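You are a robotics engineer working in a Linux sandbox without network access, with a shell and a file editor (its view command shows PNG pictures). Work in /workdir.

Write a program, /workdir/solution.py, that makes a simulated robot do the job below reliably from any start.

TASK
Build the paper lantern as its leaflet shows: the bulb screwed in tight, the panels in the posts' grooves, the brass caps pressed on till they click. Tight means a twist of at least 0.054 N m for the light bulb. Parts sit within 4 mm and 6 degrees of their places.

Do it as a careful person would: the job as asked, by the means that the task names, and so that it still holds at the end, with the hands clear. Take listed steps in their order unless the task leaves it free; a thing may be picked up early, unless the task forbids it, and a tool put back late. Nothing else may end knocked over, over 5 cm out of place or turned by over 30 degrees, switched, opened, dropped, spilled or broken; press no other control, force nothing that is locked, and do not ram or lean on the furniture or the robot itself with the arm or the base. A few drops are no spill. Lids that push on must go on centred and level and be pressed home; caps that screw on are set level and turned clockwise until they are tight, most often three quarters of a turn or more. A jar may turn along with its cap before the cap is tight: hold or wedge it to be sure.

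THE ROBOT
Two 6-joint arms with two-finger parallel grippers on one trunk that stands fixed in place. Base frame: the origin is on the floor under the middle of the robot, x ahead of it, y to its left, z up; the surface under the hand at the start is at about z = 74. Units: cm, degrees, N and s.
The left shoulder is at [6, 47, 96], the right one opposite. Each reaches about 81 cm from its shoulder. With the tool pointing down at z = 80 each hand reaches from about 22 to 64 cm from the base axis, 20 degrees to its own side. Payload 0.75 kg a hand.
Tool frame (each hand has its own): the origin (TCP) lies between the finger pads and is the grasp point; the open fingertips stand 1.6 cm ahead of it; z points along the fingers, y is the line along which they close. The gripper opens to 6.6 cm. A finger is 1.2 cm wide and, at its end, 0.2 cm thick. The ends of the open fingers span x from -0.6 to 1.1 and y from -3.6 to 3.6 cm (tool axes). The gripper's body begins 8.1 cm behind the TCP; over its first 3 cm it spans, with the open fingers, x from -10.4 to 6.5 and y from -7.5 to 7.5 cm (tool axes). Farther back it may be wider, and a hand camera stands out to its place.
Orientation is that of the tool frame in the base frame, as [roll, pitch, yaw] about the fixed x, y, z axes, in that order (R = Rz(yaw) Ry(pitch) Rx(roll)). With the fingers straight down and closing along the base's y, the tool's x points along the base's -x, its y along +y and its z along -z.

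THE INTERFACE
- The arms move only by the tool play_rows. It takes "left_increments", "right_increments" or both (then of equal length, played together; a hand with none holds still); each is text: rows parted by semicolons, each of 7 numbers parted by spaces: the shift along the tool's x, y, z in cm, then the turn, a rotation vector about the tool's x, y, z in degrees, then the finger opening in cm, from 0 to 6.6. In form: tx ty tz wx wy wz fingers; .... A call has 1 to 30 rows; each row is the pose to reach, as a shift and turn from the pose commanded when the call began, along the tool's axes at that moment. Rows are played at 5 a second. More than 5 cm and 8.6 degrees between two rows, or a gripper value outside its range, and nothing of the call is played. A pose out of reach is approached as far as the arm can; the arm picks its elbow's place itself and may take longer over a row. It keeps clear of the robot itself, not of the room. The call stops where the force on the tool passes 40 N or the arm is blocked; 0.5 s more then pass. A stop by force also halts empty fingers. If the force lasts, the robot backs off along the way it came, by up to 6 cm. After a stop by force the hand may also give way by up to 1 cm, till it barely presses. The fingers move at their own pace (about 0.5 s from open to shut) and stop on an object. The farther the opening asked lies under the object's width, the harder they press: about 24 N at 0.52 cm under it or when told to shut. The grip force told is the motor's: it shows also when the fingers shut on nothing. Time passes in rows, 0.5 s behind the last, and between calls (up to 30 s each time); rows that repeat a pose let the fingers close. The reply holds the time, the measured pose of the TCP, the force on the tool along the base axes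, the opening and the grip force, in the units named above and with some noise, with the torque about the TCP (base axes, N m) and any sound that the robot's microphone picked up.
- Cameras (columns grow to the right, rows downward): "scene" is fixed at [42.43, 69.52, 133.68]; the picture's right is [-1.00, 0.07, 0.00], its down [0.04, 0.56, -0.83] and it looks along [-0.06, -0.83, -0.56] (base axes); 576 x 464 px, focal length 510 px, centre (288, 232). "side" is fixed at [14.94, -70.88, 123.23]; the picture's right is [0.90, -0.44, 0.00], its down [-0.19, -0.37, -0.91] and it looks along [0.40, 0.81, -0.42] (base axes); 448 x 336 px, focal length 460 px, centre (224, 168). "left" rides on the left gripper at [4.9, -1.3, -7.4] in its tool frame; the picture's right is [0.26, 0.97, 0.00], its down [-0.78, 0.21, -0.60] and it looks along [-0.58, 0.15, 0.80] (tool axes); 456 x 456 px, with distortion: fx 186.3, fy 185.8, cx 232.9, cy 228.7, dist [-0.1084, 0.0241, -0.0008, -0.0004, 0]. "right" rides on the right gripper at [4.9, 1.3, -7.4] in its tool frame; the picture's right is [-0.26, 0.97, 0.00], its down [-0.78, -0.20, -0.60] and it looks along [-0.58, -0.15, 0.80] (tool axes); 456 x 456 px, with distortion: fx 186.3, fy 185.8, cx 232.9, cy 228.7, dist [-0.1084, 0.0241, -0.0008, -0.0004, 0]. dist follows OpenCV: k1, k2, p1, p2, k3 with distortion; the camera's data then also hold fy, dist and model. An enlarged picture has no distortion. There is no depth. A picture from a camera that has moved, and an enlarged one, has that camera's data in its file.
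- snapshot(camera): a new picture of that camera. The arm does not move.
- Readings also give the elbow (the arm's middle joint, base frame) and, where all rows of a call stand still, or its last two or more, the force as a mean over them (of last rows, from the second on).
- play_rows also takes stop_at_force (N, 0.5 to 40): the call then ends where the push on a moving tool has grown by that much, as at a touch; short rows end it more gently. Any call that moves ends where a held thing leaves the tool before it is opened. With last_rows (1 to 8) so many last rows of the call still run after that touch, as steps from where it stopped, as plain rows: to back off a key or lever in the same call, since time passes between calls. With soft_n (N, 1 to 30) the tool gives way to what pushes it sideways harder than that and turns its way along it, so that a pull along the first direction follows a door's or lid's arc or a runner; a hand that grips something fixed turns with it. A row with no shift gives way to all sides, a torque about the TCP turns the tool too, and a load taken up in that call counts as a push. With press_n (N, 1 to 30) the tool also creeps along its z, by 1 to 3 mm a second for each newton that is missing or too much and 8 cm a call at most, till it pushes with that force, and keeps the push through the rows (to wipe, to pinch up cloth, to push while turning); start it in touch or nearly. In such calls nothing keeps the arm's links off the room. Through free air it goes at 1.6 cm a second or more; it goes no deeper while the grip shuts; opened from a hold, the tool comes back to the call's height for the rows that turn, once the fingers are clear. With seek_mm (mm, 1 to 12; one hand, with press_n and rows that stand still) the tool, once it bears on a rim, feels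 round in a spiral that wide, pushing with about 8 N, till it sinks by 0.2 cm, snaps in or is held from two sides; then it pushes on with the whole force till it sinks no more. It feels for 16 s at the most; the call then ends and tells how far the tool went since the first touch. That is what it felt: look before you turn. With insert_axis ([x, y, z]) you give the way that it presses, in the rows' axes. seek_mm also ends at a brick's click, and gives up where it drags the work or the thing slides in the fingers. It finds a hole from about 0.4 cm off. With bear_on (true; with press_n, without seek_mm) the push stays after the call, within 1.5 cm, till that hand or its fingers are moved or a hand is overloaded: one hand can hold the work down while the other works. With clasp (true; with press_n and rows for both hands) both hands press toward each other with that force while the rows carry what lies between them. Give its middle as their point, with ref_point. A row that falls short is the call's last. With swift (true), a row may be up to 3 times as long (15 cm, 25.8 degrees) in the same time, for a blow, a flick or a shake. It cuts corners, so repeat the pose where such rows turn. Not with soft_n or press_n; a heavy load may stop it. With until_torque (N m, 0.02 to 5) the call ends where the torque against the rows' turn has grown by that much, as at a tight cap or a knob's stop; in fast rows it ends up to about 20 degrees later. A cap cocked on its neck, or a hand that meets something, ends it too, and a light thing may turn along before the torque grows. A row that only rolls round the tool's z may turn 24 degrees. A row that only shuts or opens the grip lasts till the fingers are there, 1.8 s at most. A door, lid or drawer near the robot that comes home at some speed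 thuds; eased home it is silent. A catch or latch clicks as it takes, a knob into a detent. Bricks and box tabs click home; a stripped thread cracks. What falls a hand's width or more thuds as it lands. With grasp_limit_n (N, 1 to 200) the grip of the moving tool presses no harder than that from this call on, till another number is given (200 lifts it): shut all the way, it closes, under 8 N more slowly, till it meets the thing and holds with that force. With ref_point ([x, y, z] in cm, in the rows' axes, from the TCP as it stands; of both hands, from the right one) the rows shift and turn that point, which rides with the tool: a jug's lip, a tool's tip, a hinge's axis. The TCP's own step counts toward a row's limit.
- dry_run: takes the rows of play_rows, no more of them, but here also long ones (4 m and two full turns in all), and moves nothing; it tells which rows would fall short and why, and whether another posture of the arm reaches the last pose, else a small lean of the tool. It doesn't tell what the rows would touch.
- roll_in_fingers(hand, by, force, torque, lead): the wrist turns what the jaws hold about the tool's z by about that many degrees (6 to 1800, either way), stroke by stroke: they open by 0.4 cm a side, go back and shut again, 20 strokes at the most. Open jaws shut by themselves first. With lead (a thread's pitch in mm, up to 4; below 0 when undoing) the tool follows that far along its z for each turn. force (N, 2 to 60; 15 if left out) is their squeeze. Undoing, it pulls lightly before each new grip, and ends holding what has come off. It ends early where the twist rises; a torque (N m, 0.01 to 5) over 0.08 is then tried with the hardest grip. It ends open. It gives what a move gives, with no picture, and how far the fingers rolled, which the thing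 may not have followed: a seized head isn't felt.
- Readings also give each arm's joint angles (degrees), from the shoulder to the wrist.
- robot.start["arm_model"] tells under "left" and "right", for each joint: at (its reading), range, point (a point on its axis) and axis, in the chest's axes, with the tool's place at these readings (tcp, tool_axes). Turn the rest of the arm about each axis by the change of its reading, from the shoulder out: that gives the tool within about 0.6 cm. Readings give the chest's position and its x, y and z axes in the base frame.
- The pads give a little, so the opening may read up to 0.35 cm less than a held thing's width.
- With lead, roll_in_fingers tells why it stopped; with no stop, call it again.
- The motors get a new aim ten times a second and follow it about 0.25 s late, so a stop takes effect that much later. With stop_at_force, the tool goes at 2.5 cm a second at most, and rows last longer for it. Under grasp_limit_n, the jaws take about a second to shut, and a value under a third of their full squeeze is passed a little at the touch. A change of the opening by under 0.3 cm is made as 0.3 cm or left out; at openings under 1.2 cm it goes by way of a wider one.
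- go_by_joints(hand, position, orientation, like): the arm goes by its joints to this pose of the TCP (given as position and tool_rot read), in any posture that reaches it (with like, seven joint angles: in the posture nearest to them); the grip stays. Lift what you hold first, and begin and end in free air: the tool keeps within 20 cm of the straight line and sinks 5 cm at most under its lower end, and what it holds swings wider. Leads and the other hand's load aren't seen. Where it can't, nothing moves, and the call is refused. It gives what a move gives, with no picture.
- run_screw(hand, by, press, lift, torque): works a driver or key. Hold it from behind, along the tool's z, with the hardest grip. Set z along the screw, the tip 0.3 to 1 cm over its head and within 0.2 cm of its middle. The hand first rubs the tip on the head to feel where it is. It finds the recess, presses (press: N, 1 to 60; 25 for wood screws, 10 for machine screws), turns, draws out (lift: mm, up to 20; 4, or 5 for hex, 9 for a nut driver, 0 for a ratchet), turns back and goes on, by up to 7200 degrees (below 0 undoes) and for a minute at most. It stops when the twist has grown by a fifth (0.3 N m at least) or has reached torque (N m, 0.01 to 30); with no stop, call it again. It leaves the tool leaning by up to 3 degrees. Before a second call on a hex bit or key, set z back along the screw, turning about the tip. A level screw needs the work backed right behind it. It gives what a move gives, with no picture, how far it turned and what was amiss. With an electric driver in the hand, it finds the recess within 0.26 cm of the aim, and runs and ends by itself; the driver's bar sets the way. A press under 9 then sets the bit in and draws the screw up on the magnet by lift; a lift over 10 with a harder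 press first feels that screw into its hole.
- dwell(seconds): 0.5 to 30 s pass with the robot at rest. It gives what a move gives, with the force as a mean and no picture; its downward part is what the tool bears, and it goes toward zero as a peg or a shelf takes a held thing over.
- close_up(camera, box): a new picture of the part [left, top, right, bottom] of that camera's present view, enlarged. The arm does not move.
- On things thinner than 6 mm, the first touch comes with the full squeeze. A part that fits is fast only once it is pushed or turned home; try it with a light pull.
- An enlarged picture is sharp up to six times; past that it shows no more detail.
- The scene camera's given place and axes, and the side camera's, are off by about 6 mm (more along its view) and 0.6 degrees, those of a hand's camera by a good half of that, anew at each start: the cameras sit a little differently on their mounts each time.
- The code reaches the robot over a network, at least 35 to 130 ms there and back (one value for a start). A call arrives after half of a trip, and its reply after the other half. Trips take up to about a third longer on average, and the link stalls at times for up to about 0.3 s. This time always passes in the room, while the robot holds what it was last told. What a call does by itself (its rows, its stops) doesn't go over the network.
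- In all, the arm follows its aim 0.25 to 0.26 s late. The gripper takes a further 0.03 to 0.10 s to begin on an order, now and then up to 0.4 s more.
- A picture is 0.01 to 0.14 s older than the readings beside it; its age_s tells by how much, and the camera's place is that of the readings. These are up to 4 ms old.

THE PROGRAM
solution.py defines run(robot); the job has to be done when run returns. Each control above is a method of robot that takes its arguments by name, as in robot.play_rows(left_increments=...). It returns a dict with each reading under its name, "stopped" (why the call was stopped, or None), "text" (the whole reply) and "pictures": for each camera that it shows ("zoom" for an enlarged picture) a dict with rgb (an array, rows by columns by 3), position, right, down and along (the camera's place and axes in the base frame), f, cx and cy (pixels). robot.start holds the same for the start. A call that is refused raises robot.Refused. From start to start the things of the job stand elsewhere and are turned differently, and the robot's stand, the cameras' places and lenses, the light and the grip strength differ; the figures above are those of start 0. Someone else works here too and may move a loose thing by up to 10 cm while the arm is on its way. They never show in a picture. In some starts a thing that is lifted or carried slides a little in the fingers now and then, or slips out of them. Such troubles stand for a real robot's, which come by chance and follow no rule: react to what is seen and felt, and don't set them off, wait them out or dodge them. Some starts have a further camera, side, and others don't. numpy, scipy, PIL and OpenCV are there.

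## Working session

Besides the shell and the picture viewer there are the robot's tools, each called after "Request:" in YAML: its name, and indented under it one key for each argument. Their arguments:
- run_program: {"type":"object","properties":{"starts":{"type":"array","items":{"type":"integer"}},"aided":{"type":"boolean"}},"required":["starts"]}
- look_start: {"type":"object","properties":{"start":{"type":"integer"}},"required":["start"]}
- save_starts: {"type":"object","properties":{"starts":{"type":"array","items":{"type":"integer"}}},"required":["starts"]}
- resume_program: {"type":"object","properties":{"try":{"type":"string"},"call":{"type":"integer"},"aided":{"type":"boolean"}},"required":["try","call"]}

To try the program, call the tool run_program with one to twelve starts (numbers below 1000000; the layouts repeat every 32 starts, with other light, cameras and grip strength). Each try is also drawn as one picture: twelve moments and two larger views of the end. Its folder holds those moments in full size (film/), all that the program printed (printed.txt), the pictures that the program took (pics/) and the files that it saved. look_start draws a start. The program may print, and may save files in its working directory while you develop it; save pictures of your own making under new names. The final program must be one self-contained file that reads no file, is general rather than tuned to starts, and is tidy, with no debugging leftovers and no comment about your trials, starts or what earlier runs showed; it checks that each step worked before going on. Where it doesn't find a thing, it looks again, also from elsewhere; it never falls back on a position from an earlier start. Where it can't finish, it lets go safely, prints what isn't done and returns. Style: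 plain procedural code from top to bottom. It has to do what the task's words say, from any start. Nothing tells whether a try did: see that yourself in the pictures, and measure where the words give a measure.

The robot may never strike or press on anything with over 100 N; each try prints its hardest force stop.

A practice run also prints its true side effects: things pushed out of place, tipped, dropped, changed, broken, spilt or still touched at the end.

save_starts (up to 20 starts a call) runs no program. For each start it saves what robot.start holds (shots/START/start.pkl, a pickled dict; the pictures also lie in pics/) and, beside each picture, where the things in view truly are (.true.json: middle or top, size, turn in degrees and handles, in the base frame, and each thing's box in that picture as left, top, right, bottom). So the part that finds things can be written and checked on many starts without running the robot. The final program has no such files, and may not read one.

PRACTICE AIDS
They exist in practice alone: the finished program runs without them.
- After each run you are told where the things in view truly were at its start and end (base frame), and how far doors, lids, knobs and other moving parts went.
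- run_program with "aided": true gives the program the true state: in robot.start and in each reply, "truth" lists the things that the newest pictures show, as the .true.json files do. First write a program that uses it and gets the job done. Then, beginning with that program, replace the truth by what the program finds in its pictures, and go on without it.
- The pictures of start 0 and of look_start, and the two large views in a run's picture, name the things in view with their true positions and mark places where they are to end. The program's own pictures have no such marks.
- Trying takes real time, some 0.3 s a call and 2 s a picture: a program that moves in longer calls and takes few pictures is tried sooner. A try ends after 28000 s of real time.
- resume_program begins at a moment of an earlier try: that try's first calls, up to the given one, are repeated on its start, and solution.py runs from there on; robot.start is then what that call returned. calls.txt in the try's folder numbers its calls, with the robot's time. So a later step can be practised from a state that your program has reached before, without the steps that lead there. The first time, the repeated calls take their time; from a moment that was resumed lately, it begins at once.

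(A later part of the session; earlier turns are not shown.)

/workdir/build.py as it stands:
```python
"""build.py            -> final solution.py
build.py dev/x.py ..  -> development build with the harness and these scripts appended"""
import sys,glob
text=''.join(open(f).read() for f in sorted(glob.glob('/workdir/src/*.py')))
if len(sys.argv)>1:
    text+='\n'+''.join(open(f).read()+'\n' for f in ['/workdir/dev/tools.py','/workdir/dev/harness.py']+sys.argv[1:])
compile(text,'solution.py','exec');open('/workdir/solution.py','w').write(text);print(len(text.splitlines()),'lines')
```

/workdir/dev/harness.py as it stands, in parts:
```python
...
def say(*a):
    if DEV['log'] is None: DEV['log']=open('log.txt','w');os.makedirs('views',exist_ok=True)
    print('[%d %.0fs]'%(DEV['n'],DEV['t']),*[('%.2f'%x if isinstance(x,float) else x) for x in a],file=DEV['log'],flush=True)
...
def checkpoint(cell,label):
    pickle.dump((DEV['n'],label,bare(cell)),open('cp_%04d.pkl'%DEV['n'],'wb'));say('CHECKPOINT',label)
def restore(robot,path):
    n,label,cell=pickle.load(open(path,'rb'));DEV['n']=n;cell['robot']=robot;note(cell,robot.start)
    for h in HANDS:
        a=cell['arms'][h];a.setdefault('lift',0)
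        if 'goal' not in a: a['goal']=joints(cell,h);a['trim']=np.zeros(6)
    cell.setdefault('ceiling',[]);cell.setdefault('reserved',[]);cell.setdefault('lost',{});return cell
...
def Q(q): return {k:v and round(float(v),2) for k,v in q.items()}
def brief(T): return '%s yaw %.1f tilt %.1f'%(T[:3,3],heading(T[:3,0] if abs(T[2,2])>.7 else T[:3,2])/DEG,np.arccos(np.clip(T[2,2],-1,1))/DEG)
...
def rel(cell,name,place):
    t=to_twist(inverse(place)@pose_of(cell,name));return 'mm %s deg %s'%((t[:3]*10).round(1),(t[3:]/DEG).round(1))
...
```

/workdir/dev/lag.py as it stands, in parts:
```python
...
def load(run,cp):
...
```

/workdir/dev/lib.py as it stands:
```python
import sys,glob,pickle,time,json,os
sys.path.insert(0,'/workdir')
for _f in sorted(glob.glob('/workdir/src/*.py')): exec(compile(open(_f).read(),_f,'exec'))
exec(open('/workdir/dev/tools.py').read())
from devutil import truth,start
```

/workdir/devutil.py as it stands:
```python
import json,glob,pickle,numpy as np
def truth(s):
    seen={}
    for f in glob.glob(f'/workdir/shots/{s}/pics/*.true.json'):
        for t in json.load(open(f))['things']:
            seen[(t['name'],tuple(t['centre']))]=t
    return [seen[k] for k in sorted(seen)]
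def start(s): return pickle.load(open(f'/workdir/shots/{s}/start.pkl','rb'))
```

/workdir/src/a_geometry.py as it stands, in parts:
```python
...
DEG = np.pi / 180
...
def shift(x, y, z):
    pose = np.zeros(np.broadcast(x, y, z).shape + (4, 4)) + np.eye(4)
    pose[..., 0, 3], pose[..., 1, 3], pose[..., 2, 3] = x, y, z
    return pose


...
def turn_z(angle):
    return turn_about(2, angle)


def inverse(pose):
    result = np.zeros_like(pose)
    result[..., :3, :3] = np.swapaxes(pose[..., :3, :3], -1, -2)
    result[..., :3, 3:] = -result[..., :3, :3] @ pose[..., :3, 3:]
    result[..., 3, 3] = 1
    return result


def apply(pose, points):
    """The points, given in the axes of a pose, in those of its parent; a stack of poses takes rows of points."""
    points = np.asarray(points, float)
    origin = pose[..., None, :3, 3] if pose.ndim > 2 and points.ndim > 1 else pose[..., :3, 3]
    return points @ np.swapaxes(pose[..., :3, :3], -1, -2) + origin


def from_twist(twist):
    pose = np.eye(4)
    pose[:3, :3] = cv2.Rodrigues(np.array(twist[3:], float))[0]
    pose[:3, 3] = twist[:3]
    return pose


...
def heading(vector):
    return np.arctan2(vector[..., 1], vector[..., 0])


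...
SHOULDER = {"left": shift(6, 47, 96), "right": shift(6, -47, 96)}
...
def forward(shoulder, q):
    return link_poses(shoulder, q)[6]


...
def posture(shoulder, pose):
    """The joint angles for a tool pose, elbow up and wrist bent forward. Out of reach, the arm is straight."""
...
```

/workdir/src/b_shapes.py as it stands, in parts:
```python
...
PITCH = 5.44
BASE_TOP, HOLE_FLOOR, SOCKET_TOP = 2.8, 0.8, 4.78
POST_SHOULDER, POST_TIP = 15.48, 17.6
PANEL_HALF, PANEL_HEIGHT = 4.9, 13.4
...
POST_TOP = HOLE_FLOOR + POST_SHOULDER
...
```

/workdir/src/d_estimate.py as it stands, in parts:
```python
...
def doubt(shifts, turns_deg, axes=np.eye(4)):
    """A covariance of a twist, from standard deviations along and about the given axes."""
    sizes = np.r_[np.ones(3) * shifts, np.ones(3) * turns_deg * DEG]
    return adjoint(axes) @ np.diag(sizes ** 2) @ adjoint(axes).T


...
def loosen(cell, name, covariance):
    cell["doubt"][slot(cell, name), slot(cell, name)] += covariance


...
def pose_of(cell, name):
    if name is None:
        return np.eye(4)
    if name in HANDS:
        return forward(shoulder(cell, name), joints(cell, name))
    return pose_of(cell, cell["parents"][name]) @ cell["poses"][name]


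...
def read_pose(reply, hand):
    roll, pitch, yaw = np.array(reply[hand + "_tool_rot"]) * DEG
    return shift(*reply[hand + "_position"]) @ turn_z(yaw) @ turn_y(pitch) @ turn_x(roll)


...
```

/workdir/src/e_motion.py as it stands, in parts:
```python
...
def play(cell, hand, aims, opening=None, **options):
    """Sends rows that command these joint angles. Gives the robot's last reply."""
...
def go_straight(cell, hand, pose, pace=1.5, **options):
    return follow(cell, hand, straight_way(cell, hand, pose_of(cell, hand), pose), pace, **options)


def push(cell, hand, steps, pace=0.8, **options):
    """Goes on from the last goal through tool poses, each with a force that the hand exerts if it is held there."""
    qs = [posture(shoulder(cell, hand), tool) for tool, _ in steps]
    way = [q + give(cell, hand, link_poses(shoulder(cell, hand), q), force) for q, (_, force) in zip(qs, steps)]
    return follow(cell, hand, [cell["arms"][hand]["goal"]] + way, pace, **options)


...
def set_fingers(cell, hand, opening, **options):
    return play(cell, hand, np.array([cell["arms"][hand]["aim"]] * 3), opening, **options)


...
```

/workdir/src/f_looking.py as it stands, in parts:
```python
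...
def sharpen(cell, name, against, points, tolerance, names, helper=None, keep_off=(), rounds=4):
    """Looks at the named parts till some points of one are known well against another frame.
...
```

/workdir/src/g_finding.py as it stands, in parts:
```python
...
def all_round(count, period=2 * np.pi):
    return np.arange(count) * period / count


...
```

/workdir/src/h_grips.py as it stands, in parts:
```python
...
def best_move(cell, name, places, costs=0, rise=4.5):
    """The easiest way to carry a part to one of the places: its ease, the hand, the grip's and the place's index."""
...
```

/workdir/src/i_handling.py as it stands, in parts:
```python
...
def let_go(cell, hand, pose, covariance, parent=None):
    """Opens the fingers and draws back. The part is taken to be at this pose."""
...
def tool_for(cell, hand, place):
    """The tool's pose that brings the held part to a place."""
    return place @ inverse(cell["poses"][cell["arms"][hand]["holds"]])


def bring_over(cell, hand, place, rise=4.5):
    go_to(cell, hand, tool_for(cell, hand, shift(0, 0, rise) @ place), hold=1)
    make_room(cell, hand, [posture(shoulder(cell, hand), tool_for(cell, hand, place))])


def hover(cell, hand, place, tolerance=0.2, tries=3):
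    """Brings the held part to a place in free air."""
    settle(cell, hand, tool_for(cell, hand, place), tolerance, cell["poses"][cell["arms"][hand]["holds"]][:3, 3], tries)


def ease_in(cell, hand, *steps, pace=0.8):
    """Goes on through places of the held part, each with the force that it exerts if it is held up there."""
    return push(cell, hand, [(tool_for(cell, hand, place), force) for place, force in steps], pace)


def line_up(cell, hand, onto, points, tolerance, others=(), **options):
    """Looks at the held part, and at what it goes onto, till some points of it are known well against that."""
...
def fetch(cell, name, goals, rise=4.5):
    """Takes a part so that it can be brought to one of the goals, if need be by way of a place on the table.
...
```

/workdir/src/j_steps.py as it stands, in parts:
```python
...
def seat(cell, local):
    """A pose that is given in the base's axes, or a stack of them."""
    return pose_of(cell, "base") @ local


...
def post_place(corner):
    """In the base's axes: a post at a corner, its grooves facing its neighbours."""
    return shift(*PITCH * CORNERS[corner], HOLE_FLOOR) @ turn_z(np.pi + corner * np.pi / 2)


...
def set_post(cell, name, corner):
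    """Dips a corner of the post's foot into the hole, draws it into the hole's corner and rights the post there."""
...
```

```bash
cd /workdir && cat > /tmp/c.py <<'E'
import pickle,sys,glob,numpy as np
for n,k,kw,r in pickle.load(open(glob.glob(f'/workdir/runs/{sys.argv[1]}*/calls.pkl')[0],'rb')):
    h=sys.argv[2]
    if int(sys.argv[3])<=n<=int(sys.argv[4]): print(n,k[:4],len(kw.get(h+'_increments','').split(';')),r[h+'_position'],r[h+'_tool_rot'],r[h+'_width'],r[h+'_grasp_force'],r[h+'_force'],r[h+'_ft_torque'])
E
cp /tmp/c.py dev/calls.py; python3 dev/calls.py 017 left 108 160; ./vw 017 4 300 108 123 147 159
```

```text
108 play 16 [45.43, 6.34, 87.34] [-179.6, -1.9, -163.9] 5.6 0.2 [-10.6, 10.0, -1.5] [-0.05, -0.16, -0.03]
110 play 2 [45.49, 6.23, 85.86] [-179.7, -1.3, -163.9] 5.6 0.0 [1.3, -2.0, 2.1] [0.1, 0.18, -0.01]
111 play 3 [45.4, 6.37, 83.01] [-179.7, -1.3, -163.8] 5.6 0.1 [3.1, -2.0, 3.3] [0.08, 0.14, 0.01]
112 play 3 [45.27, 6.36, 82.47] [180.0, -1.1, -163.9] 3.05 11.4 [0.5, 0.0, -0.1] [-0.06, -0.04, 0.03]
113 play 5 [45.29, 6.39, 82.44] [-179.8, -0.9, -178.6] 3.05 11.7 [-0.3, 0.3, 6.6] [-0.26, -0.02, 0.0]
114 play 5 [45.28, 6.46, 82.43] [-179.6, -0.9, 166.5] 3.05 11.7 [-3.6, 4.2, 6.7] [-0.16, -0.1, 0.03]
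115 play 5 [45.29, 6.5, 82.41] [-179.4, -0.8, 151.4] 3.05 11.8 [-5.3, 7.4, 2.7] [-0.2, -0.16, 0.03]
116 play 5 [45.35, 6.54, 82.41] [-179.1, -0.7, 136.3] 3.05 11.1 [-7.6, 8.3, 4.8] [-0.07, -0.25, 0.02]
117 play 5 [45.39, 6.56, 82.39] [-179.1, -0.4, 121.4] 3.05 11.4 [0.4, -0.7, 7.3] [0.07, 0.09, 0.03]
118 play 5 [45.41, 6.56, 82.39] [-179.0, -0.1, 106.5] 3.05 11.4 [-5.0, 6.3, 5.8] [-0.09, -0.24, -0.02]
119 play 5 [45.45, 6.56, 82.37] [-179.0, 0.2, 91.3] 3.04 11.2 [-0.5, 2.1, 4.5] [0.0, -0.16, 0.0]
120 play 5 [45.48, 6.58, 82.36] [-179.1, 0.5, 76.3] 3.04 11.1 [-2.5, 3.1, 3.1] [0.13, -0.06, 0.04]
121 play 3 [45.48, 6.57, 82.36] [-179.1, 0.5, 76.3] 4.64 0.0 [3.2, -1.3, 0.3] [0.1, 0.02, 0.01]
122 play 23 [45.42, 6.28, 83.12] [-179.9, -1.0, -164.2] 4.64 0.1 [4.6, -4.4, -3.8] [-0.02, -0.11, -0.05]
124 play 3 [45.47, 6.36, 83.2] [-179.9, -1.3, -163.7] 3.35 10.7 [5.3, -4.7, 0.4] [0.06, -0.09, -0.03]
125 play 5 [45.48, 6.35, 83.18] [-179.7, -1.5, -178.6] 3.35 10.1 [-9.1, 9.3, 2.5] [-0.17, -0.14, 0.02]
126 play 5 [45.51, 6.33, 83.13] [-179.3, -1.4, 166.6] 3.34 9.9 [4.8, -4.4, 8.0] [0.2, 0.15, 0.0]
127 play 5 [45.5, 6.32, 83.03] [-178.9, -1.1, 151.7] 3.3 11.2 [-7.2, 7.0, 1.5] [-0.17, -0.12, 0.06]
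128 play 5 [45.5, 6.31, 83.01] [-178.8, -0.8, 136.3] 3.3 11.2 [-6.3, 6.5, 0.6] [-0.12, -0.13, 0.02]
129 play 5 [45.5, 6.3, 82.99] [-178.6, -0.4, 121.6] 3.29 11.1 [-1.5, 1.4, 3.4] [-0.17, -0.14, 0.02]
130 play 5 [45.5, 6.3, 82.97] [-178.3, -0.2, 106.3] 3.29 10.7 [-9.9, 9.3, 0.3] [-0.1, -0.27, 0.06]
131 play 5 [45.5, 6.29, 82.94] [-178.4, 0.3, 91.4] 3.29 10.8 [8.0, -7.5, 6.7] [0.19, 0.11, 0.02]
132 play 5 [45.48, 6.3, 82.93] [-178.4, 0.6, 76.6] 3.28 11.6 [-9.0, 7.8, -0.2] [-0.17, -0.28, 0.05]
133 play 3 [45.48, 6.3, 82.93] [-178.4, 0.6, 76.6] 4.58 0.0 [1.1, -0.7, 0.3] [-0.03, -0.08, -0.01]
134 play 23 [45.48, 6.48, 83.02] [-179.8, -0.9, -163.9] 4.58 0.1 [11.8, -11.4, -1.7] [0.16, 0.04, -0.05]
136 play 3 [45.27, 6.39, 83.15] [180.0, -1.1, -164.1] 3.36 10.9 [-1.4, 2.2, -0.3] [-0.14, 0.0, 0.03]
137 play 5 [45.2, 6.47, 83.15] [180.0, -1.2, -178.9] 3.36 11.6 [1.0, -0.4, -0.4] [-0.27, 0.0, 0.04]
138 play 5 [45.12, 6.57, 83.15] [-179.8, -1.4, 165.8] 3.36 10.7 [-2.6, 3.0, -1.5] [-0.18, -0.12, 0.04]
139 play 5 [45.15, 6.61, 83.15] [-179.5, -1.2, 151.2] 3.36 11.2 [2.5, -2.4, -0.7] [0.02, 0.08, 0.05]
140 play 5 [45.11, 6.74, 83.13] [-179.3, -1.3, 135.9] 3.36 11.5 [-3.5, 5.0, -1.5] [0.0, -0.14, 0.01]
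141 play 5 [45.11, 6.79, 83.12] [-178.9, -1.2, 120.9] 3.36 11.1 [-7.4, 8.4, -0.7] [-0.05, -0.29, 0.02]
142 play 5 [45.19, 6.76, 83.07] [-178.8, -0.7, 106.1] 3.36 11.0 [7.4, -6.5, -0.4] [0.22, -0.06, 0.03]
143 play 5 [45.22, 6.75, 83.06] [-178.6, -0.1, 90.9] 3.36 11.1 [-3.0, 4.1, -0.6] [-0.05, -0.42, -0.02]
144 play 5 [45.17, 6.8, 83.05] [-178.5, 0.1, 76.4] 3.36 11.1 [-6.0, 7.1, -1.5] [-0.22, -0.34, 0.02]
145 play 3 [45.13, 6.68, 83.16] [-178.6, 0.2, 76.0] 4.56 0.1 [-3.7, 3.1, -2.3] [-0.08, -0.17, 0.03]
146 play 23 [45.78, 6.27, 83.89] [-179.1, -0.5, -163.7] 4.58 0.7 [3.2, -3.3, 0.5] [0.05, 0.19, 0.03]
148 play 3 [46.13, 6.72, 83.81] [-179.3, -0.4, -163.3] 3.38 10.8 [4.2, -3.4, 2.5] [0.18, 0.16, -0.01]
149 play 5 [46.09, 6.59, 83.8] [-179.0, -0.1, -178.3] 3.38 10.8 [12.4, -13.6, -2.6] [0.03, 0.12, 0.05]
150 play 5 [46.01, 6.54, 83.82] [-179.0, 0.0, 166.9] 3.38 11.0 [0.1, -0.8, -7.0] [-0.23, -0.04, 0.03]
151 play 5 [46.05, 6.78, 83.87] [-179.3, -0.1, 151.7] 3.38 10.8 [0.7, -1.5, -8.4] [0.05, 0.08, 0.03]
152 play 5 [45.98, 6.66, 83.87] [-179.3, 0.2, 136.9] 3.38 10.4 [1.7, -1.9, -6.9] [-0.1, 0.16, 0.07]
153 play 5 [45.88, 6.53, 83.86] [-179.2, 0.4, 121.8] 3.38 10.8 [0.2, -1.2, -7.4] [-0.08, 0.05, 0.03]
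154 play 5 [45.83, 6.49, 83.86] [-179.4, 0.6, 106.7] 3.38 10.9 [0.3, -2.1, -7.2] [-0.14, 0.11, 0.02]
155 play 5 [45.83, 6.48, 83.86] [-179.5, 0.8, 91.9] 3.38 10.4 [-0.4, -0.1, -8.3] [-0.14, 0.09, 0.04]
156 play 5 [45.76, 6.58, 83.93] [-179.5, 0.7, 76.4] 3.38 10.8 [-8.2, 8.3, -8.7] [-0.24, -0.14, 0.0]
157 play 3 [46.15, 6.63, 83.97] [179.9, 1.0, 76.7] 4.58 0.1 [9.7, -10.4, -1.5] [0.08, 0.13, 0.03]
158 play 23 [45.45, 6.53, 82.73] [180.0, -1.3, -163.6] 4.58 0.0 [-2.2, 2.3, 0.8] [-0.04, -0.08, -0.03]Traceback (most recent call last):
  File "/workdir/./vw", line 10, in <module>
    else: im=np.array(Image.open(glob.glob(f'/workdir/runs/{run}*/views/{n:04d}.jpg')[0]))
                                 ~~~~~~~~~~~~~~~~~~~~~~~~~~~~~~~~~~~~~~~~~~~~~~~~~~~~^^^
IndexError: list index out of range
```

View /tmp/m.png

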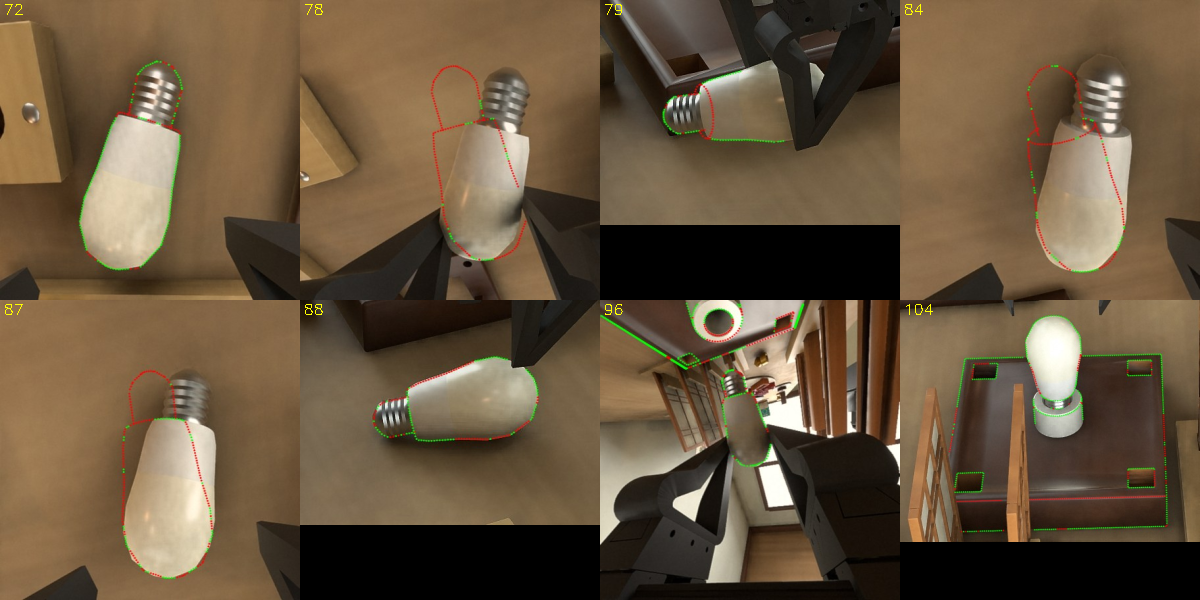

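```bash
cd /workdir && cat > dev/aims.py <<'E'
exec(open('/workdir/dev/lib.py').read())
run,cp,h,a,b=sys.argv[1],sys.argv[2],sys.argv[3],int(sys.argv[4]),int(sys.argv[5])
n0,_,c=pickle.load(open(glob.glob('/workdir/runs/'+cp)[0],'rb'));T=forward(SHOULDER[h],c['arms'][h]['aim'])
for n,k,kw,r in pickle.load(open(glob.glob(f'/workdir/runs/{run}*/calls.pkl')[0],'rb')):
    if n<=n0 or h+'_increments' not in kw: continue
    row=np.array(kw[h+'_increments'].split(';')[-1].split(),float);T=T@from_twist(row[:6]*(1,1,1,DEG,DEG,DEG))
    q=posture(SHOULDER[h],T)/DEG;rd=posture(SHOULDER[h],read_pose(r,h))/DEG
    if a<=n<=b: print(n,'aim',T[:3,3],q,'lag',q-rd,r[h+'_width'])
E
OMP_NUM_THREADS=1 python3 dev/aims.py 017 '017*/cp_0111.pkl' left 112 160 | awk 'NR%2==1 || $1>143 && $1<150'
```

```text
112 aim [45.5   6.21 83.48] [-45.6   52.15  49.87  -0.93  77.7  -61.54] lag [ 0.04 -0.69 -0.65  0.06  0.54 -0.03] 3.05
114 aim [45.27  6.27 82.62] [-45.75  52.61  50.67  -0.84  76.93 -31.39] lag [-0.14 -0.1  -0.18 -0.   -0.06  0.53] 3.05
116 aim [45.26  6.26 82.63] [-45.75  52.61  50.67  -0.89  76.93  -1.39] lag [-0.28 -0.22 -0.01  0.05 -0.24  0.17] 3.05
118 aim [45.25  6.25 82.62] [-45.75  52.61  50.67  -0.95  76.94  28.61] lag [-0.31 -0.19 -0.08 -0.09 -0.07  0.35] 3.05
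120 aim [45.23  6.25 82.62] [-45.75  52.61  50.67  -0.99  76.95  58.61] lag [-0.39 -0.25 -0.02 -0.07 -0.    0.05] 3.04
122 aim [45.99  5.86 85.77] [-45.38  50.29  49.03  -1.28  78.13 -61.54] lag [ 0.22 -2.46 -0.39 -0.33 -0.09 -0.33] 4.64
125 aim [45.71  6.19 83.78] [-45.31  52.54  48.54  -1.37  78.75 -46.35] lag [ 0.07 -0.58 -0.06 -0.05 -0.35  0.17] 3.35
127 aim [45.71  6.18 83.79] [-45.31  52.54  48.53  -1.39  78.73 -16.35] lag [ 0.05 -0.7  -0.12  0.01 -0.1   0.44] 3.3
129 aim [45.71  6.18 83.79] [-45.31  52.54  48.53  -1.4   78.73  13.65] lag [ 0.1  -0.74 -0.12 -0.1  -0.04  0.4 ] 3.29
131 aim [45.7   6.18 83.78] [-45.31  52.55  48.53  -1.41  78.74  43.65] lag [ 0.07 -0.97  0.24 -0.02 -0.33  0.15] 3.29
133 aim [45.7   6.18 83.78] [-45.31  52.55  48.54  -1.42  78.74  58.65] lag [ 0.09 -1.09  0.45 -0.04 -0.58  0.37] 4.58
136 aim [45.75  5.98 85.28] [-45.6   50.31  49.93  -0.87  77.72 -61.56] lag [ 0.02 -2.02 -0.25  0.12 -0.3  -0.25] 3.36
138 aim [45.48  6.09 85.15] [-45.73  50.23  50.33  -0.83  78.04 -31.19] lag [-0.11 -2.   -0.06  0.09 -0.44  0.04] 3.36
140 aim [45.47  6.08 85.15] [-45.73  50.23  50.32  -0.89  78.03  -1.19] lag [-0.16 -1.83 -0.42 -0.14 -0.44  0.13] 3.36
142 aim [45.45  6.07 85.15] [-45.73  50.23  50.33  -0.94  78.04  28.81] lag [-0.23 -1.89 -0.41 -0.2  -0.29  0.26] 3.36
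144 aim [45.44  6.06 85.14] [-45.73  50.24  50.33  -0.98  78.05  58.81] lag [-0.3  -1.81 -0.6  -0.09 -0.2   0.45] 3.36
145 aim [45.44  6.06 85.14] [-45.73  50.24  50.33  -0.98  78.05  58.81] lag [-0.19 -1.77 -0.45 -0.06 -0.25  0.15] 4.56
146 aim [46.07  5.89 85.24] [-45.41  50.81  49.07  -0.96  77.73 -61.56] lag [-0.04 -1.26 -0.18 -0.08 -0.41 -0.06] 4.58
148 aim [46.07  5.89 85.24] [-45.41  50.81  49.07  -0.96  77.73 -61.56] lag [-0.54 -1.22 -0.4  -0.26 -0.35 -0.14] 3.38
149 aim [46.72  6.37 86.28] [-44.76  49.92  48.79  -0.53  78.2  -46.31] lag [ 0.2  -2.06 -0.8   0.25  0.43  0.2 ] 3.38
151 aim [46.71  6.36 86.28] [-44.76  49.92  48.79  -0.58  78.19 -16.31] lag [ 0.12 -2.11 -0.57  0.14 -0.32  0.13] 3.38
153 aim [46.7   6.34 86.28] [-44.75  49.92  48.79  -0.63  78.19  13.69] lag [ 0.36 -2.18 -0.46  0.25 -0.27  0.43] 3.38
155 aim [46.68  6.34 86.27] [-44.75  49.92  48.79  -0.69  78.19  43.69] lag [ 0.42 -2.14 -0.53  0.24 -0.19  0.58] 3.38
157 aim [46.68  6.33 86.26] [-44.75  49.93  48.79  -0.7   78.2   58.69] lag [ 0.12 -2.04 -0.48  0.11  0.05  0.11] 4.58
```

```bash
cd /workdir && cat > dev/e6.py <<'E'
@guarded
def run(robot):
    cell=restore(robot,'/workdir/runs/017_start0/cp_0111.pkl');h='left';arm=cell['arms'][h]
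    T=pose_of(cell,h);R=np.array([0,0,0,0,0,1.])
    for stroke in range(12):
        set_fingers(cell,h,0,grasp_limit_n=14);out=[]
        push(cell,h,[(shift(0,0,-.09*stroke)@T,-1.5*Z)]);a0=arm['aim']
        for k in range(4):
            r=play(cell,h,a0+np.r_[np.arange(1,5)/4+k,k+1,k+1,k+1,k+1][:,None]*30*DEG*R)
            out.append('%.2f/%.2f'%(r[h+'_ft_torque'][2],(arm['aim'][5]-arm['read'][5])/DEG))
        say('stroke',stroke,'w',arm['width'],pose_of(cell,h)[:3,3],*out)
        set_fingers(cell,h,5.4);loosen(cell,'base',doubt((.1,.1,0),(0,0,8)));loosen(cell,'bulb',doubt((.02,.02,.2),(1,1,0)))
        play(cell,h,a0+np.arange(7,-1,-1)[:,None]*15*DEG*R)
        say(Q(sharpen(cell,'bulb','base',[(0,0,7)],.05,['base','bulb'],rounds=2)),rel(cell,'bulb',pose_of(cell,'base')),brief(pose_of(cell,'base')))
        checkpoint(cell,'stroke')
        if abs(heading(pose_of(cell,'base')[:3,0])/DEG-88)>6: break
    go_straight(cell,h,shift(0,0,5)@pose_of(cell,h))
    checkpoint(cell,'screwed')
E
python3 build.py dev/e6.py
```

```text
1863 lines
```

Request:
resume_program:
  try: "017_start0"
  call: 111

```text
start 0: the program ran to its end; ended at 446 s after 112 calls; force stops 0; side effects: none; picture: runs/018_start0/film.png
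truly, at the start (base frame, cm): lantern base middle [49.4, 0.5, 76.4], turned 94.0 degrees; lantern post middle [35.5, 23.3, 82.8], turned -90.0 degrees; lantern post middle [35.5, 18.1, 82.8], turned 90.0 degrees; lantern post middle [35.5, 12.9, 82.8], turned 0.0 degrees; lantern post middle [35.5, 7.7, 82.8], turned -90.0 degrees; paper panel middle [47.3, 20.0, 81.1], turned -90.0 degrees; paper panel middle [51.7, 20.0, 81.1], turned -90.0 degrees; paper panel middle [55.3, 20.0, 81.1], turned -90.0 degrees; paper panel middle [59.7, 20.0, 81.1], turned -90.0 degrees; lantern top frame middle [54.3, -17.5, 76.3], turned -88.0 degrees; light bulb middle [41.3, -21.4, 75.5], turned 72.0 degrees; brass post cap middle [32.6, 1.3, 74.8], turned -7.0 degrees; brass post cap middle [42.9, 22.5, 74.8], turned 21.0 degrees; brass post cap middle [29.8, -8.8, 74.8], turned 36.0 degrees; brass post cap middle [62.2, -6.9, 74.8], turned -163.0 degrees; yellow valve middle [36.6, -29.3, 78.2], turned -90.0 degrees
truly, at the end (base frame, cm): lantern base middle [46.1, 5.7, 76.4], turned 58.0 degrees; lantern post middle [35.5, 23.3, 82.8], turned -90.0 degrees; lantern post middle [35.5, 18.1, 82.8], turned 90.0 degrees; lantern post middle [35.5, 12.9, 82.8], turned 0.0 degrees; lantern post middle [35.5, 7.7, 82.8], turned -90.0 degrees; paper panel middle [47.3, 20.0, 81.1], turned -90.0 degrees; paper panel middle [51.7, 20.0, 81.1], turned -90.0 degrees; paper panel middle [55.3, 20.0, 81.1], turned -90.0 degrees; paper panel middle [59.7, 20.0, 81.1], turned -90.0 degrees; lantern top frame middle [54.3, -17.5, 76.3], turned -88.0 degrees; light bulb middle [46.1, 5.7, 80.7], turned -112.0 degrees; brass post cap middle [32.6, 1.3, 74.8], turned -7.0 degrees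; brass post cap middle [42.9, 22.5, 74.8], turned 21.0 degrees; brass post cap middle [29.8, -8.8, 74.8], turned 36.0 degrees; brass post cap middle [62.2, -6.9, 74.8], turned -163.0 degrees; tube shield middle [36.6, -34.8, 78.3], turned 90.0 degrees
```

```bash
cd /workdir && ./lg 018 | grep -v CHECK
```

```text
== /workdir/runs/018_start0/log.txt
[117 259s] stroke 0 w 3.07 [45.54  6.56 82.3 ] 0.03/0.32 0.04/0.33 0.03/0.71 0.03/0.40
[120 264s] {'base': 0.91, 'bulb': 0.85} mm [-0.3  0.2 38. ] deg [-0.1  0.1 -2.2] [45.5   6.4  74.02] yaw 88.3 tilt 0.1
[126 276s] stroke 1 w 3.00 [45.64  6.6  81.94] 0.07/0.49 0.01/0.32 0.04/0.19 0.05/0.41
[129 280s] {'base': 0.91, 'bulb': 0.84} mm [-0.3  0.4 37.1] deg [ 0.2  0.1 -2.2] [45.59  6.34 74.02] yaw 88.9 tilt 0.1
[135 292s] stroke 2 w 2.95 [45.46  6.55 81.63] 0.03/0.43 0.05/0.41 0.03/0.18 0.00/0.50
[138 296s] {'base': 0.9, 'bulb': 0.85} mm [-0.2  0.5 36.1] deg [ 0.2  0.  -2.2] [45.45  6.5  74.02] yaw 88.5 tilt 0.1
[144 308s] stroke 3 w 3.02 [45.38  6.48 81.84] 0.02/0.12 0.01/0.33 0.05/0.44 0.04/0.47
[147 312s] {'base': 0.89, 'bulb': 0.87} mm [-0.1  0.4 35.2] deg [ 0.  -0.  -2.3] [45.41  6.51 74.02] yaw 88.2 tilt 0.1
[153 324s] stroke 4 w 3.00 [45.43  6.7  81.64] 0.00/0.17 0.00/0.28 0.03/0.06 -0.02/0.20
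[156 329s] {'base': 0.89, 'bulb': 0.87} mm [-0.   0.3 34.3] deg [-0.  -0.  -2.3] [45.42  6.54 74.02] yaw 88.3 tilt 0.1
[162 341s] stroke 5 w 2.98 [45.39  6.65 81.46] 0.03/0.71 -0.02/0.30 0.05/0.27 0.04/0.52
[165 345s] {'base': 0.88, 'bulb': 0.87} mm [ 0.   0.3 33.3] deg [ 0.  -0.1 -2.3] [45.36  6.59 74.02] yaw 88.3 tilt 0.1
[171 357s] stroke 6 w 2.89 [45.24  6.8  81.06] 0.02/0.14 0.06/0.33 -0.01/0.21 0.03/0.64
[174 361s] {'base': 0.83, 'bulb': 0.88} mm [ 0.   0.3 32.4] deg [ 0.  -0.  -2.3] [45.24  6.7  74.02] yaw 87.8 tilt 0.1
[180 373s] stroke 7 w 2.90 [45.16  6.7  81.01] 0.04/0.35 0.06/0.40 0.02/0.17 0.05/0.28
[183 377s] {'base': 0.81, 'bulb': 0.85} mm [ 0.   0.3 31.4] deg [-0.1 -0.1 -2.3] [45.19  6.75 74.02] yaw 87.1 tilt 0.1
[189 390s] stroke 8 w 2.88 [45.18  6.74 80.85] 0.04/0.13 -0.01/0.16 0.04/0.38 0.23/1.75
[192 394s] {'base': 0.89, 'bulb': 0.91} mm [ 0.1  0.2 30.5] deg [-0.1 -0.  -2.3] [45.23  6.83 74.02] yaw 84.3 tilt 0.1
[198 406s] stroke 9 w 2.72 [46.2   7.44 80.79] 0.34/2.47 0.29/2.11 0.27/1.67 0.17/0.96
[201 410s]    see 201 left base q0.23 n274 s9 REJECTED [-0.05  0.32 -0.01] [ 0. -0.  6.]
[201 410s]    see 201 left bulb q0.15 n101 s2 REJECTED [0.01 0.04 0.28] [-0.3 -0.   1.4]
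[202 410s]    see 202 side base q0.23 n419 s8 REJECTED [-0.11  0.08 -0.01] [  0.1   0.1 -18.5]
[202 410s]    see 202 side bulb q0.23 n27 s1 REJECTED [-0.04 -0.01 -0.19] [ 0.4 -0.3  0. ]
[202 410s] {'base': 0.0, 'bulb': 0.0} mm [ 0.1  0.2 30.5] deg [-0.1 -0.  -2.3] [45.23  6.83 74.02] yaw 84.3 tilt 0.1
[208 423s] stroke 10 w 2.40 [46.37  7.79 80.79] 0.35/2.13 0.33/1.80 0.19/1.41 0.17/0.87
[211 427s]    see 211 left base q0.22 n277 s5 REJECTED [-0.1   0.34  0.  ] [ 0.  -0.   5.8]
[211 427s]    see 211 left bulb q0.16 n88 s5 REJECTED [-0.18  0.01 -0.24] [-0.1 -2.4  1.1]
[212 427s]    see 212 side base q0.14 n415 s3 REJECTED [-0.05  0.19 -0.  ] [ -0.    0.  -12.4]
[212 427s]    see 212 side bulb q0.27 n31 s9 REJECTED [0.12 0.04 0.74] [-1.5  1.  -0.7]
[212 427s] {'base': 0.0, 'bulb': 0.0} mm [ 0.1  0.2 30.5] deg [-0.1 -0.  -2.3] [45.23  6.83 74.02] yaw 84.3 tilt 0.1
[218 439s] stroke 11 w 2.51 [46.45  7.72 80.67] 0.34/1.92 0.30/1.86 0.37/2.50 0.22/1.03
[221 444s]    see 221 left base q0.24 n271 s5 REJECTED [ 0.12  0.39 -0.01] [ 0.  -0.   5.8]
[222 444s]    see 222 scene base q0.09 n536 s3 REJECTED [ 0.06 -0.06  0.  ] [ 0.  -0.   4.3]
[222 444s] {'base': 0.0, 'bulb': 0.51} mm [-0.2  0.1 31.7] deg [ 5.1 -2.9 -2.3] [45.58  6.3  74.02] yaw 93.7 tilt 0.1
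[223 446s] END real 274s cpu 3s
```

```bash
cd /workdir
cat >> src/j_steps.py <<'E'


def next_pair(cell, names, places):
    """Which part to fit next and where, so that the others can still be fitted; places far from the arms come first."""
    moves = {(name, k): best_move(cell, name, seat(cell, places[k])) for name in names for k in places}
    pairs = max((list(zip(names, order)) for order in itertools.permutations(places, len(names))),
                key=lambda pairs: sum(max(moves[pair][0], -30) for pair in pairs))
    return max(pairs, key=lambda pair: max(moves[pair][0], -100) / 5 + np.linalg.norm(
        seat(cell, places[pair[1]])[0, :2, 3] - SHOULDER[moves[pair][1]][:2, 3]))
E
cat > dev/e7.py <<'E'
@guarded
def run(robot):
    cell=restore(robot,'/workdir/runs/018_start0/cp_0192.pkl');h='left'
    go_straight(cell,h,shift(0,0,5)@pose_of(cell,h))
    names=['post %d'%k for k in (1,2,3,4)];places={k:post_place(k)[None] for k in range(4)}
    while names:
        name,k=next_pair(cell,names,places);say('NEXT',name,k)
        set_post(cell,name,k);names.remove(name);del places[k]
        say(Q(sharpen(cell,name,'base',[(0,0,17)],.03,['base',name])),rel(cell,name,seat(cell,post_place(k))),brief(pose_of(cell,'base')))
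        checkpoint(cell,'post in')
E
python3 build.py dev/e7.py
```

```text
1864 lines
```

Request:
resume_program:
  try: "018_start0"
  call: 192

```text
start 0: the program ran to its end; ended at 558 s after 103 calls; force stops 0; side effects: none; picture: runs/019_start0/film.png
truly, at the start (base frame, cm): lantern base middle [49.4, 0.5, 76.4], turned 94.0 degrees; lantern post middle [35.5, 23.3, 82.8], turned -90.0 degrees; lantern post middle [35.5, 18.1, 82.8], turned 90.0 degrees; lantern post middle [35.5, 12.9, 82.8], turned 0.0 degrees; lantern post middle [35.5, 7.7, 82.8], turned -90.0 degrees; paper panel middle [47.3, 20.0, 81.1], turned -90.0 degrees; paper panel middle [51.7, 20.0, 81.1], turned -90.0 degrees; paper panel middle [55.3, 20.0, 81.1], turned -90.0 degrees; paper panel middle [59.7, 20.0, 81.1], turned -90.0 degrees; lantern top frame middle [54.3, -17.5, 76.3], turned -88.0 degrees; light bulb middle [41.3, -21.4, 75.5], turned 72.0 degrees; brass post cap middle [32.6, 1.3, 74.8], turned -7.0 degrees; brass post cap middle [42.9, 22.5, 74.8], turned 21.0 degrees; brass post cap middle [29.8, -8.8, 74.8], turned 36.0 degrees; brass post cap middle [62.2, -6.9, 74.8], turned -163.0 degrees; yellow valve middle [36.6, -29.3, 78.2], turned -90.0 degrees
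truly, at the end (base frame, cm): lantern base middle [45.2, 6.7, 76.4], turned 84.0 degrees; lantern post middle [51.1, 11.5, 83.6], turned 174.0 degrees; lantern post middle [50.0, 0.8, 83.6], turned 84.0 degrees; lantern post middle [40.4, 12.7, 83.6], turned -96.0 degrees; lantern post middle [39.3, 1.9, 83.6], turned -6.0 degrees; paper panel middle [47.3, 20.0, 81.1], turned -90.0 degrees; paper panel middle [51.7, 20.0, 81.1], turned -90.0 degrees; paper panel middle [55.3, 20.0, 81.1], turned -90.0 degrees; paper panel middle [59.7, 20.0, 81.1], turned -90.0 degrees; lantern top frame middle [54.3, -17.5, 76.3], turned -88.0 degrees; light bulb middle [45.2, 6.7, 80.7], turned -86.0 degrees; brass post cap middle [32.6, 1.3, 74.8], turned -7.0 degrees; brass post cap middle [42.9, 22.5, 74.8], turned 21.0 degrees; brass post cap middle [29.8, -8.8, 74.8], turned 36.0 degrees; brass post cap middle [62.2, -6.9, 74.8], turned -163.0 degrees; tube shield middle [36.6, -34.8, 78.3], turned 90.0 degrees
```

```bash
cd /workdir && ./lg 019 | grep -v best_move
```

```text
== /workdir/runs/019_start0/log.txt
[193 396s] NEXT post 3 2
[193 396s] pick_up left post 3 lean 40 az 0 at [-0.   -0.23 11.19] [35.5 18.1 74. ] yaw 90.0 tilt 0.0
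[199 407s]   -> pick_up width 1.49
[203 414s]   -> line_up {'base': 0.72, 'post 3': 0.72} sd 0.030 mm [-52.6 -58.2  37.5] deg [-5.4 -6.   0.8]
[204 416s]   -> hover mm [ 0.   0.5 -0.5] deg [ 0.3 -0.1  0. ]
[205 418s]   -> ease_in mm [0.1 0.6 1.2] deg [0.5 0.6 0.2] F [-0.62 -0.5  -1.2 ] read [-3.6  8.3  6. ]
[206 420s]   -> ease_in mm [-2.4  6.9 -4.3] deg [1.1 0.4 0.3] F [-0.31 -0.25 -1.5 ] read [  9.1 -12.1  -1.5]
[207 422s]   -> ease_in mm [-2.4  5.2 -3.4] deg [0.6 0.5 0.3] F [-0.  -0.  -1.5] read [ 0.4 -0.5  4.2]
[208 423s]   -> ease_in mm [-2.9  4.1  0.4] deg [0.7 0.9 0.4] F [-0. -0. -3.] read [0.  1.  8.9]
[210 423s]   -> line_up {'base': 0.74, 'post 3': 0.85} sd 0.034 mm [-55.  -54.5   9.8] deg [-1.8  0.5  0.5]
[210 423s] let_go left post 3 [50.09  0.84 75.  ] yaw 84.6 tilt 1.9 lean 39 az -8
[214 426s] {'base': 0.7, 'post 3': 0.87} mm [-0.1  0.3  1. ] deg [-0.  -0.   0.4] [45.23  6.87 74.02] yaw 84.1 tilt 0.1
[214 426s] CHECKPOINT post in
[214 426s] NEXT post 1 1
[214 426s] pick_up right post 1 lean 40 az 0 at [0.   0.23 9.69] [35.5  7.7 74. ] yaw -90.0 tilt 0.0
[221 442s]   -> pick_up width 1.51
[226 451s]   -> line_up {'base': 0.73, 'post 1': 0.84} sd 0.046 mm [-53.9  51.5  40.2] deg [ -1.4  -7.6 -89.8]
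[227 453s]   -> hover mm [-0.7 -0.8 -1.4] deg [-0.4  0.1  0.1]
[228 455s]   -> ease_in mm [2.3 1.1 4.2] deg [ 0.1 -0.6  0.6] F [-0.62 -0.5  -1.2 ] read [ 5.2  5.2 -0.8]
[229 459s]   -> ease_in mm [0.7 3.5 6.8] deg [ 0.7 -0.3  0. ] F [-0.31 -0.25 -1.5 ] read [-3.2 -3.1  7.2]
[230 460s]   -> ease_in mm [ 0.4  0.2 -0.9] deg [-0.3 -0.   0.2] F [0. 0. 0.] read [ 1.5  1.  -4.5]
[233 463s]   -> line_up {'base': 0.74, 'post 1': 0.83} sd 0.029 mm [-50.1  51.2  37.1] deg [  1.4 -10.2 -89.4]
[235 466s]   -> hover mm [-1.7  0.7  0.8] deg [0.  0.3 0.3]
[236 467s]   -> ease_in mm [-0.5  0.3  0.8] deg [-0.1 -0.3  0.7] F [-0.62 -0.5  -1.2 ] read [ 5.4  4.6 -1.7]
[237 471s]   -> ease_in mm [-1.3 -1.5 -2.9] deg [-0.3 -0.   0.6] F [-0.31 -0.25 -1.5 ] read [-4.3 -4.1  1.8]
[238 472s]   -> ease_in mm [-0.9 -1.7 -3. ] deg [-0.3 -0.2  0.3] F [-0.  -0.  -1.5] read [0.7 1.  2.5]
[239 473s]   -> ease_in mm [-0.3 -2.2 -0.1] deg [-0.4 -0.1 -0.1] F [-0. -0. -3.] read [-3.4 -3.5  8.6]
[242 473s]   -> line_up {'base': 0.75, 'post 1': 0.81} sd 0.100 mm [-55.1  54.4   7.8] deg [  0.5  -0.6 -90.2]
[242 473s] let_go right post 1 [39.22  1.96 74.78] yaw -6.3 tilt 0.7 lean 39 az 84
[246 478s] {'base': 0.75, 'post 1': 0.84} mm [ 0.1 -0.   1.1] deg [-0.4  0.   0. ] [45.22  6.86 74.01] yaw 83.9 tilt 0.1
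[246 478s] CHECKPOINT post in
[246 478s] NEXT post 4 3
[246 478s] pick_up left post 4 lean 20 az 0 at [ 0.    0.28 12.6 ] [35.5 23.3 74. ] yaw -90.0 tilt 0.0
[252 487s]   -> pick_up width 1.52
[257 495s]   -> line_up {'base': 0.72, 'post 4': 0.9} sd 0.032 mm [ 52.3 -50.9  39.3] deg [ 9.5 -0.5 90.8]
[258 497s]   -> hover mm [-0.9 -1.  -1. ] deg [ 0.  -0.1  0.3]
[259 498s]   -> ease_in mm [-2.3 -4.6 -1.7] deg [-1.2  0.5  0.2] F [ 0.62  0.5  -1.2 ] read [-14.    5.1   1.6]
[260 500s]   -> ease_in mm [-2.8 -6.7 -1.9] deg [-0.6  0.3  0.3] F [ 0.31  0.25 -1.5 ] read [11.4 -7.9  0.6]
[261 502s]   -> ease_in mm [-1.7 -5.8 -0.2] deg [-0.6  0.2  0.5] F [-0.  -0.  -1.5] read [1.3 0.4 6. ]
[262 503s]   -> ease_in mm [-0.8 -2.7  0.6] deg [-0.6  0.2  0.1] F [-0. -0. -3.] read [ 2.8 -1.  11.1]
[264 503s]   -> line_up {'base': 0.83, 'post 4': 0.86} sd 0.084 mm [ 52.8 -54.    8.7] deg [ 0.9  0.5 90.9]
[264 503s] let_go left post 4 [51.15 11.55 74.88] yaw 174.8 tilt 0.9 lean 19 az -95
[267 508s] {'base': 0.86, 'post 4': 0.81} mm [0.2 0.  0.4] deg [-0.1 -0.   0.9] [45.23  6.87 74.01] yaw 84.0 tilt 0.1
[267 508s] CHECKPOINT post in
[267 508s] NEXT post 2 0
[267 508s] pick_up left post 2 lean 30 az 0 at [0.26 0.   9.65] [35.5 12.9 74. ] yaw 0.0 tilt 0.0
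[275 530s]   -> pick_up width 1.51
[279 538s]   -> line_up {'base': 0.65, 'post 2': 0.93} sd 0.040 mm [52.8 59.6 39.7] deg [  -8.4   10.  -179.2]
[280 540s]   -> hover mm [ 0.2 -1.  -0.5] deg [-0.2 -0.1  0. ]
[281 541s]   -> ease_in mm [ 1.9 -1.5  3.1] deg [0.  0.2 0.1] F [ 0.62  0.5  -1.2 ] read [-7.2  2.7 11.2]
[282 543s]   -> ease_in mm [-0.2  1.7  6.2] deg [ 0.6 -0.2 -0.1] F [ 0.31  0.25 -1.5 ] read [ 2.3 -1.2  5.4]
[283 544s]   -> ease_in mm [ 0.1 -2.  -1.4] deg [-0.3  0.1 -0.4] F [0. 0. 0.] read [ 0.   0.1 -4.3]
[285 546s]   -> line_up {'base': 0.64, 'post 2': 0.89} sd 0.047 mm [47.8 52.2 39.7] deg [ 14.6   8.3 178.6]
[286 548s]   -> hover mm [-1.3 -0.3 -0.4] deg [-0.1 -0.2  0. ]
[287 549s]   -> ease_in mm [-0.8 -0.4  1. ] deg [-0.1  0.1 -0.3] F [-0.5   0.62 -1.2 ] read [ 6.6 -4.2  0. ]
[288 552s]   -> ease_in mm [-0.6 -1.9 -0.8] deg [-0.1  0.4  0. ] F [-0.25  0.31 -1.5 ] read [-5.7  3.   3.1]
[289 553s]   -> ease_in mm [-0.3 -1.4  1.6] deg [-0.1  0.3  0. ] F [-0.  -0.  -1.5] read [ 1.1 -0.9  5.8]
[290 554s]   -> ease_in mm [-1.1 -1.4  1.1] deg [ 0.1  0.3 -0.2] F [-0. -0. -3.] read [-1.2  0.5  8.8]
[292 554s]   -> line_up {'base': 0.68, 'post 2': 0.94} sd 0.076 mm [55.1 54.3  9.4] deg [ -1.9   0.8 179.7]
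[292 554s] let_go left post 2 [40.43 12.9  74.94] yaw -96.4 tilt 1.4 lean 26 az -95
[295 558s] {'base': 0.74, 'post 2': 0.82} mm [0.  0.  1.2] deg [-0.2  0.  -0.1] [45.24  6.84 74.  ] yaw 83.8 tilt 0.1
[295 558s] CHECKPOINT post in
[295 558s] END real 520s cpu 11s
```

```bash
cd /workdir && ls runs | tail -4 && ls runs/019_start0/*.pkl && ./vw 019 3 400 $(ls runs/019_start0/views/*.jpg | tail -3 | sed 's/.*\/0*//; s/.jpg//')
```

```text
016_start0
017_start0
018_start0
019_start0
runs/019_start0/calls.pkl
runs/019_start0/cp_0214.pkl
runs/019_start0/cp_0246.pkl
runs/019_start0/cp_0267.pkl
runs/019_start0/cp_0295.pkl
```

View /tmp/m.png

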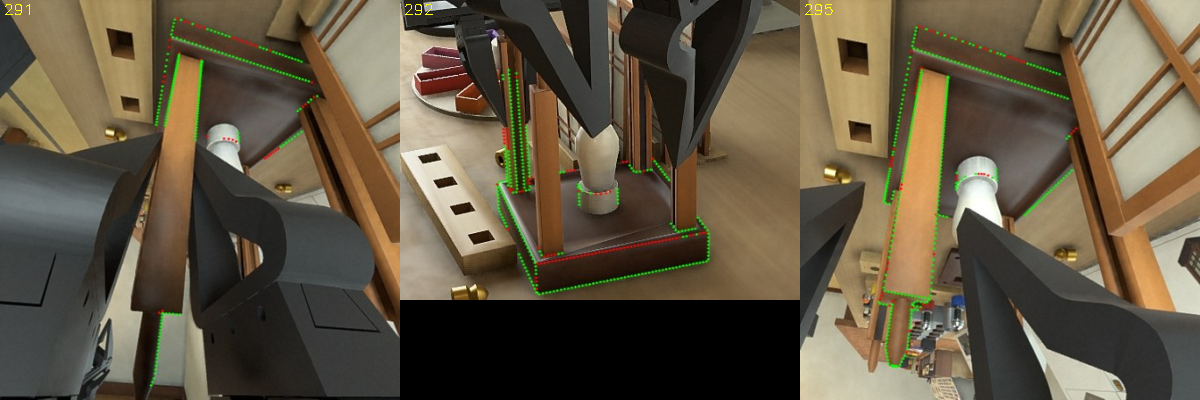

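```bash
cd /workdir && cat > dev/e8.py <<'E'
GROOVE_TOP=POST_TOP-BASE_TOP
def panel_places(side):
    return turn_z(side*np.pi/2)@shift(0,PITCH,BASE_TOP)@turn_z(all_round(2))
def swung(side,flip,end,along,across,height,swing):
    return (turn_z(side*np.pi/2)@shift(end*(PANEL_HALF+along),PITCH+across,BASE_TOP+height)@turn_z(-end*swing*DEG)@shift(-end*PANEL_HALF,0,0)@turn_z(flip*np.pi))
@guarded
def run(robot):
    cell=restore(robot,'/workdir/runs/019_start0/cp_0295.pkl')
    at={0:'post 2',1:'post 1',2:'post 3',3:'post 4'}
    names=['panel %d'%k for k in (1,2,3,4)]
    for n in names:
        for side in range(4): say(n,side,best_move(cell,n,seat(cell,panel_places(side)),rise=16.2))
    for name,side in (('panel 1',1),('panel 2',3),('panel 3',2),('panel 4',0))[:2]:
        h,flip=fetch(cell,name,seat(cell,panel_places(side)),16.2);end=1
        A,B=at[side],at[(side+1)%4]
        P=lambda *a:seat(cell,swung(side,flip,end,*a))
        bring_over(cell,h,P(-.6,0,GROOVE_TOP+2.6,11),1.5)
        go_straight(cell,h,tool_for(cell,h,P(-.6,0,GROOVE_TOP+2.6,11)),hold=1)
        def report(label):
            for p in (A,B): loosen(cell,p,doubt((.02,.02,0),(1.2,1.2,1)))
            line_up(cell,h,'base',[(4.9,0,0),(-4.9,0,0)],.04,[A,B])
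            S=inverse(seat(cell,swung(side,0,1,0,0,0,0)));N=pose_of(cell,name);sg=1-2*flip
            say(label,'edgeA',apply(S@N,(4.9*sg,0,0)),'edgeB',apply(S@N,(-4.9*sg,0,0)),'topA',apply(S@pose_of(cell,A),(0,0,POST_SHOULDER))[:2],'topB',apply(S@pose_of(cell,B),(0,0,POST_SHOULDER))[:2])
        report('above')
        if name=='panel 1': checkpoint(cell,'panel above')
        H=GROOVE_TOP-1.2;O=0*Z
        hover(cell,h,P(-.6,0,GROOVE_TOP+.6,11),.15)
        ease_in(cell,h,(P(-.6,0,H,11),O));report('down')
        ease_in(cell,h,*[(P(*a),O) for a in ((.05,0,H,11),(.05,.4,H,11),(.05,-.4,H,11),(.05,0,H,11))],pace=.2);report('latched A')
        ease_in(cell,h,*[(P(*a),O) for a in ((.55,0,H,11),(.55,0,H,0))],pace=.5);report('swung')
        ease_in(cell,h,*[(P(*a),O) for a in ((0,0,H,0),(0,.4,H,0),(0,-.4,H,0),(0,0,H,0))],pace=.2);report('latched B')
        ease_in(cell,h,(P(0,0,9,0),O));report('lower')
        ease_in(cell,h,(P(0,0,5,0),O));ease_in(cell,h,(P(0,0,2,0),O));ease_in(cell,h,(P(0,0,0,0),-Z));report('home')
        let_go(cell,h,swung(side,flip,1,0,0,0,0),doubt((.1,.05,.2),(.7,.3,.3)),'base')
        say(Q(sharpen(cell,name,'base',[(0,0,13)],.03,['base',name])),rel(cell,name,P(0,0,0,0)),brief(pose_of(cell,'base')))
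        checkpoint(cell,'panel in')
E
python3 build.py dev/e8.py
```

```text
1890 lines
```

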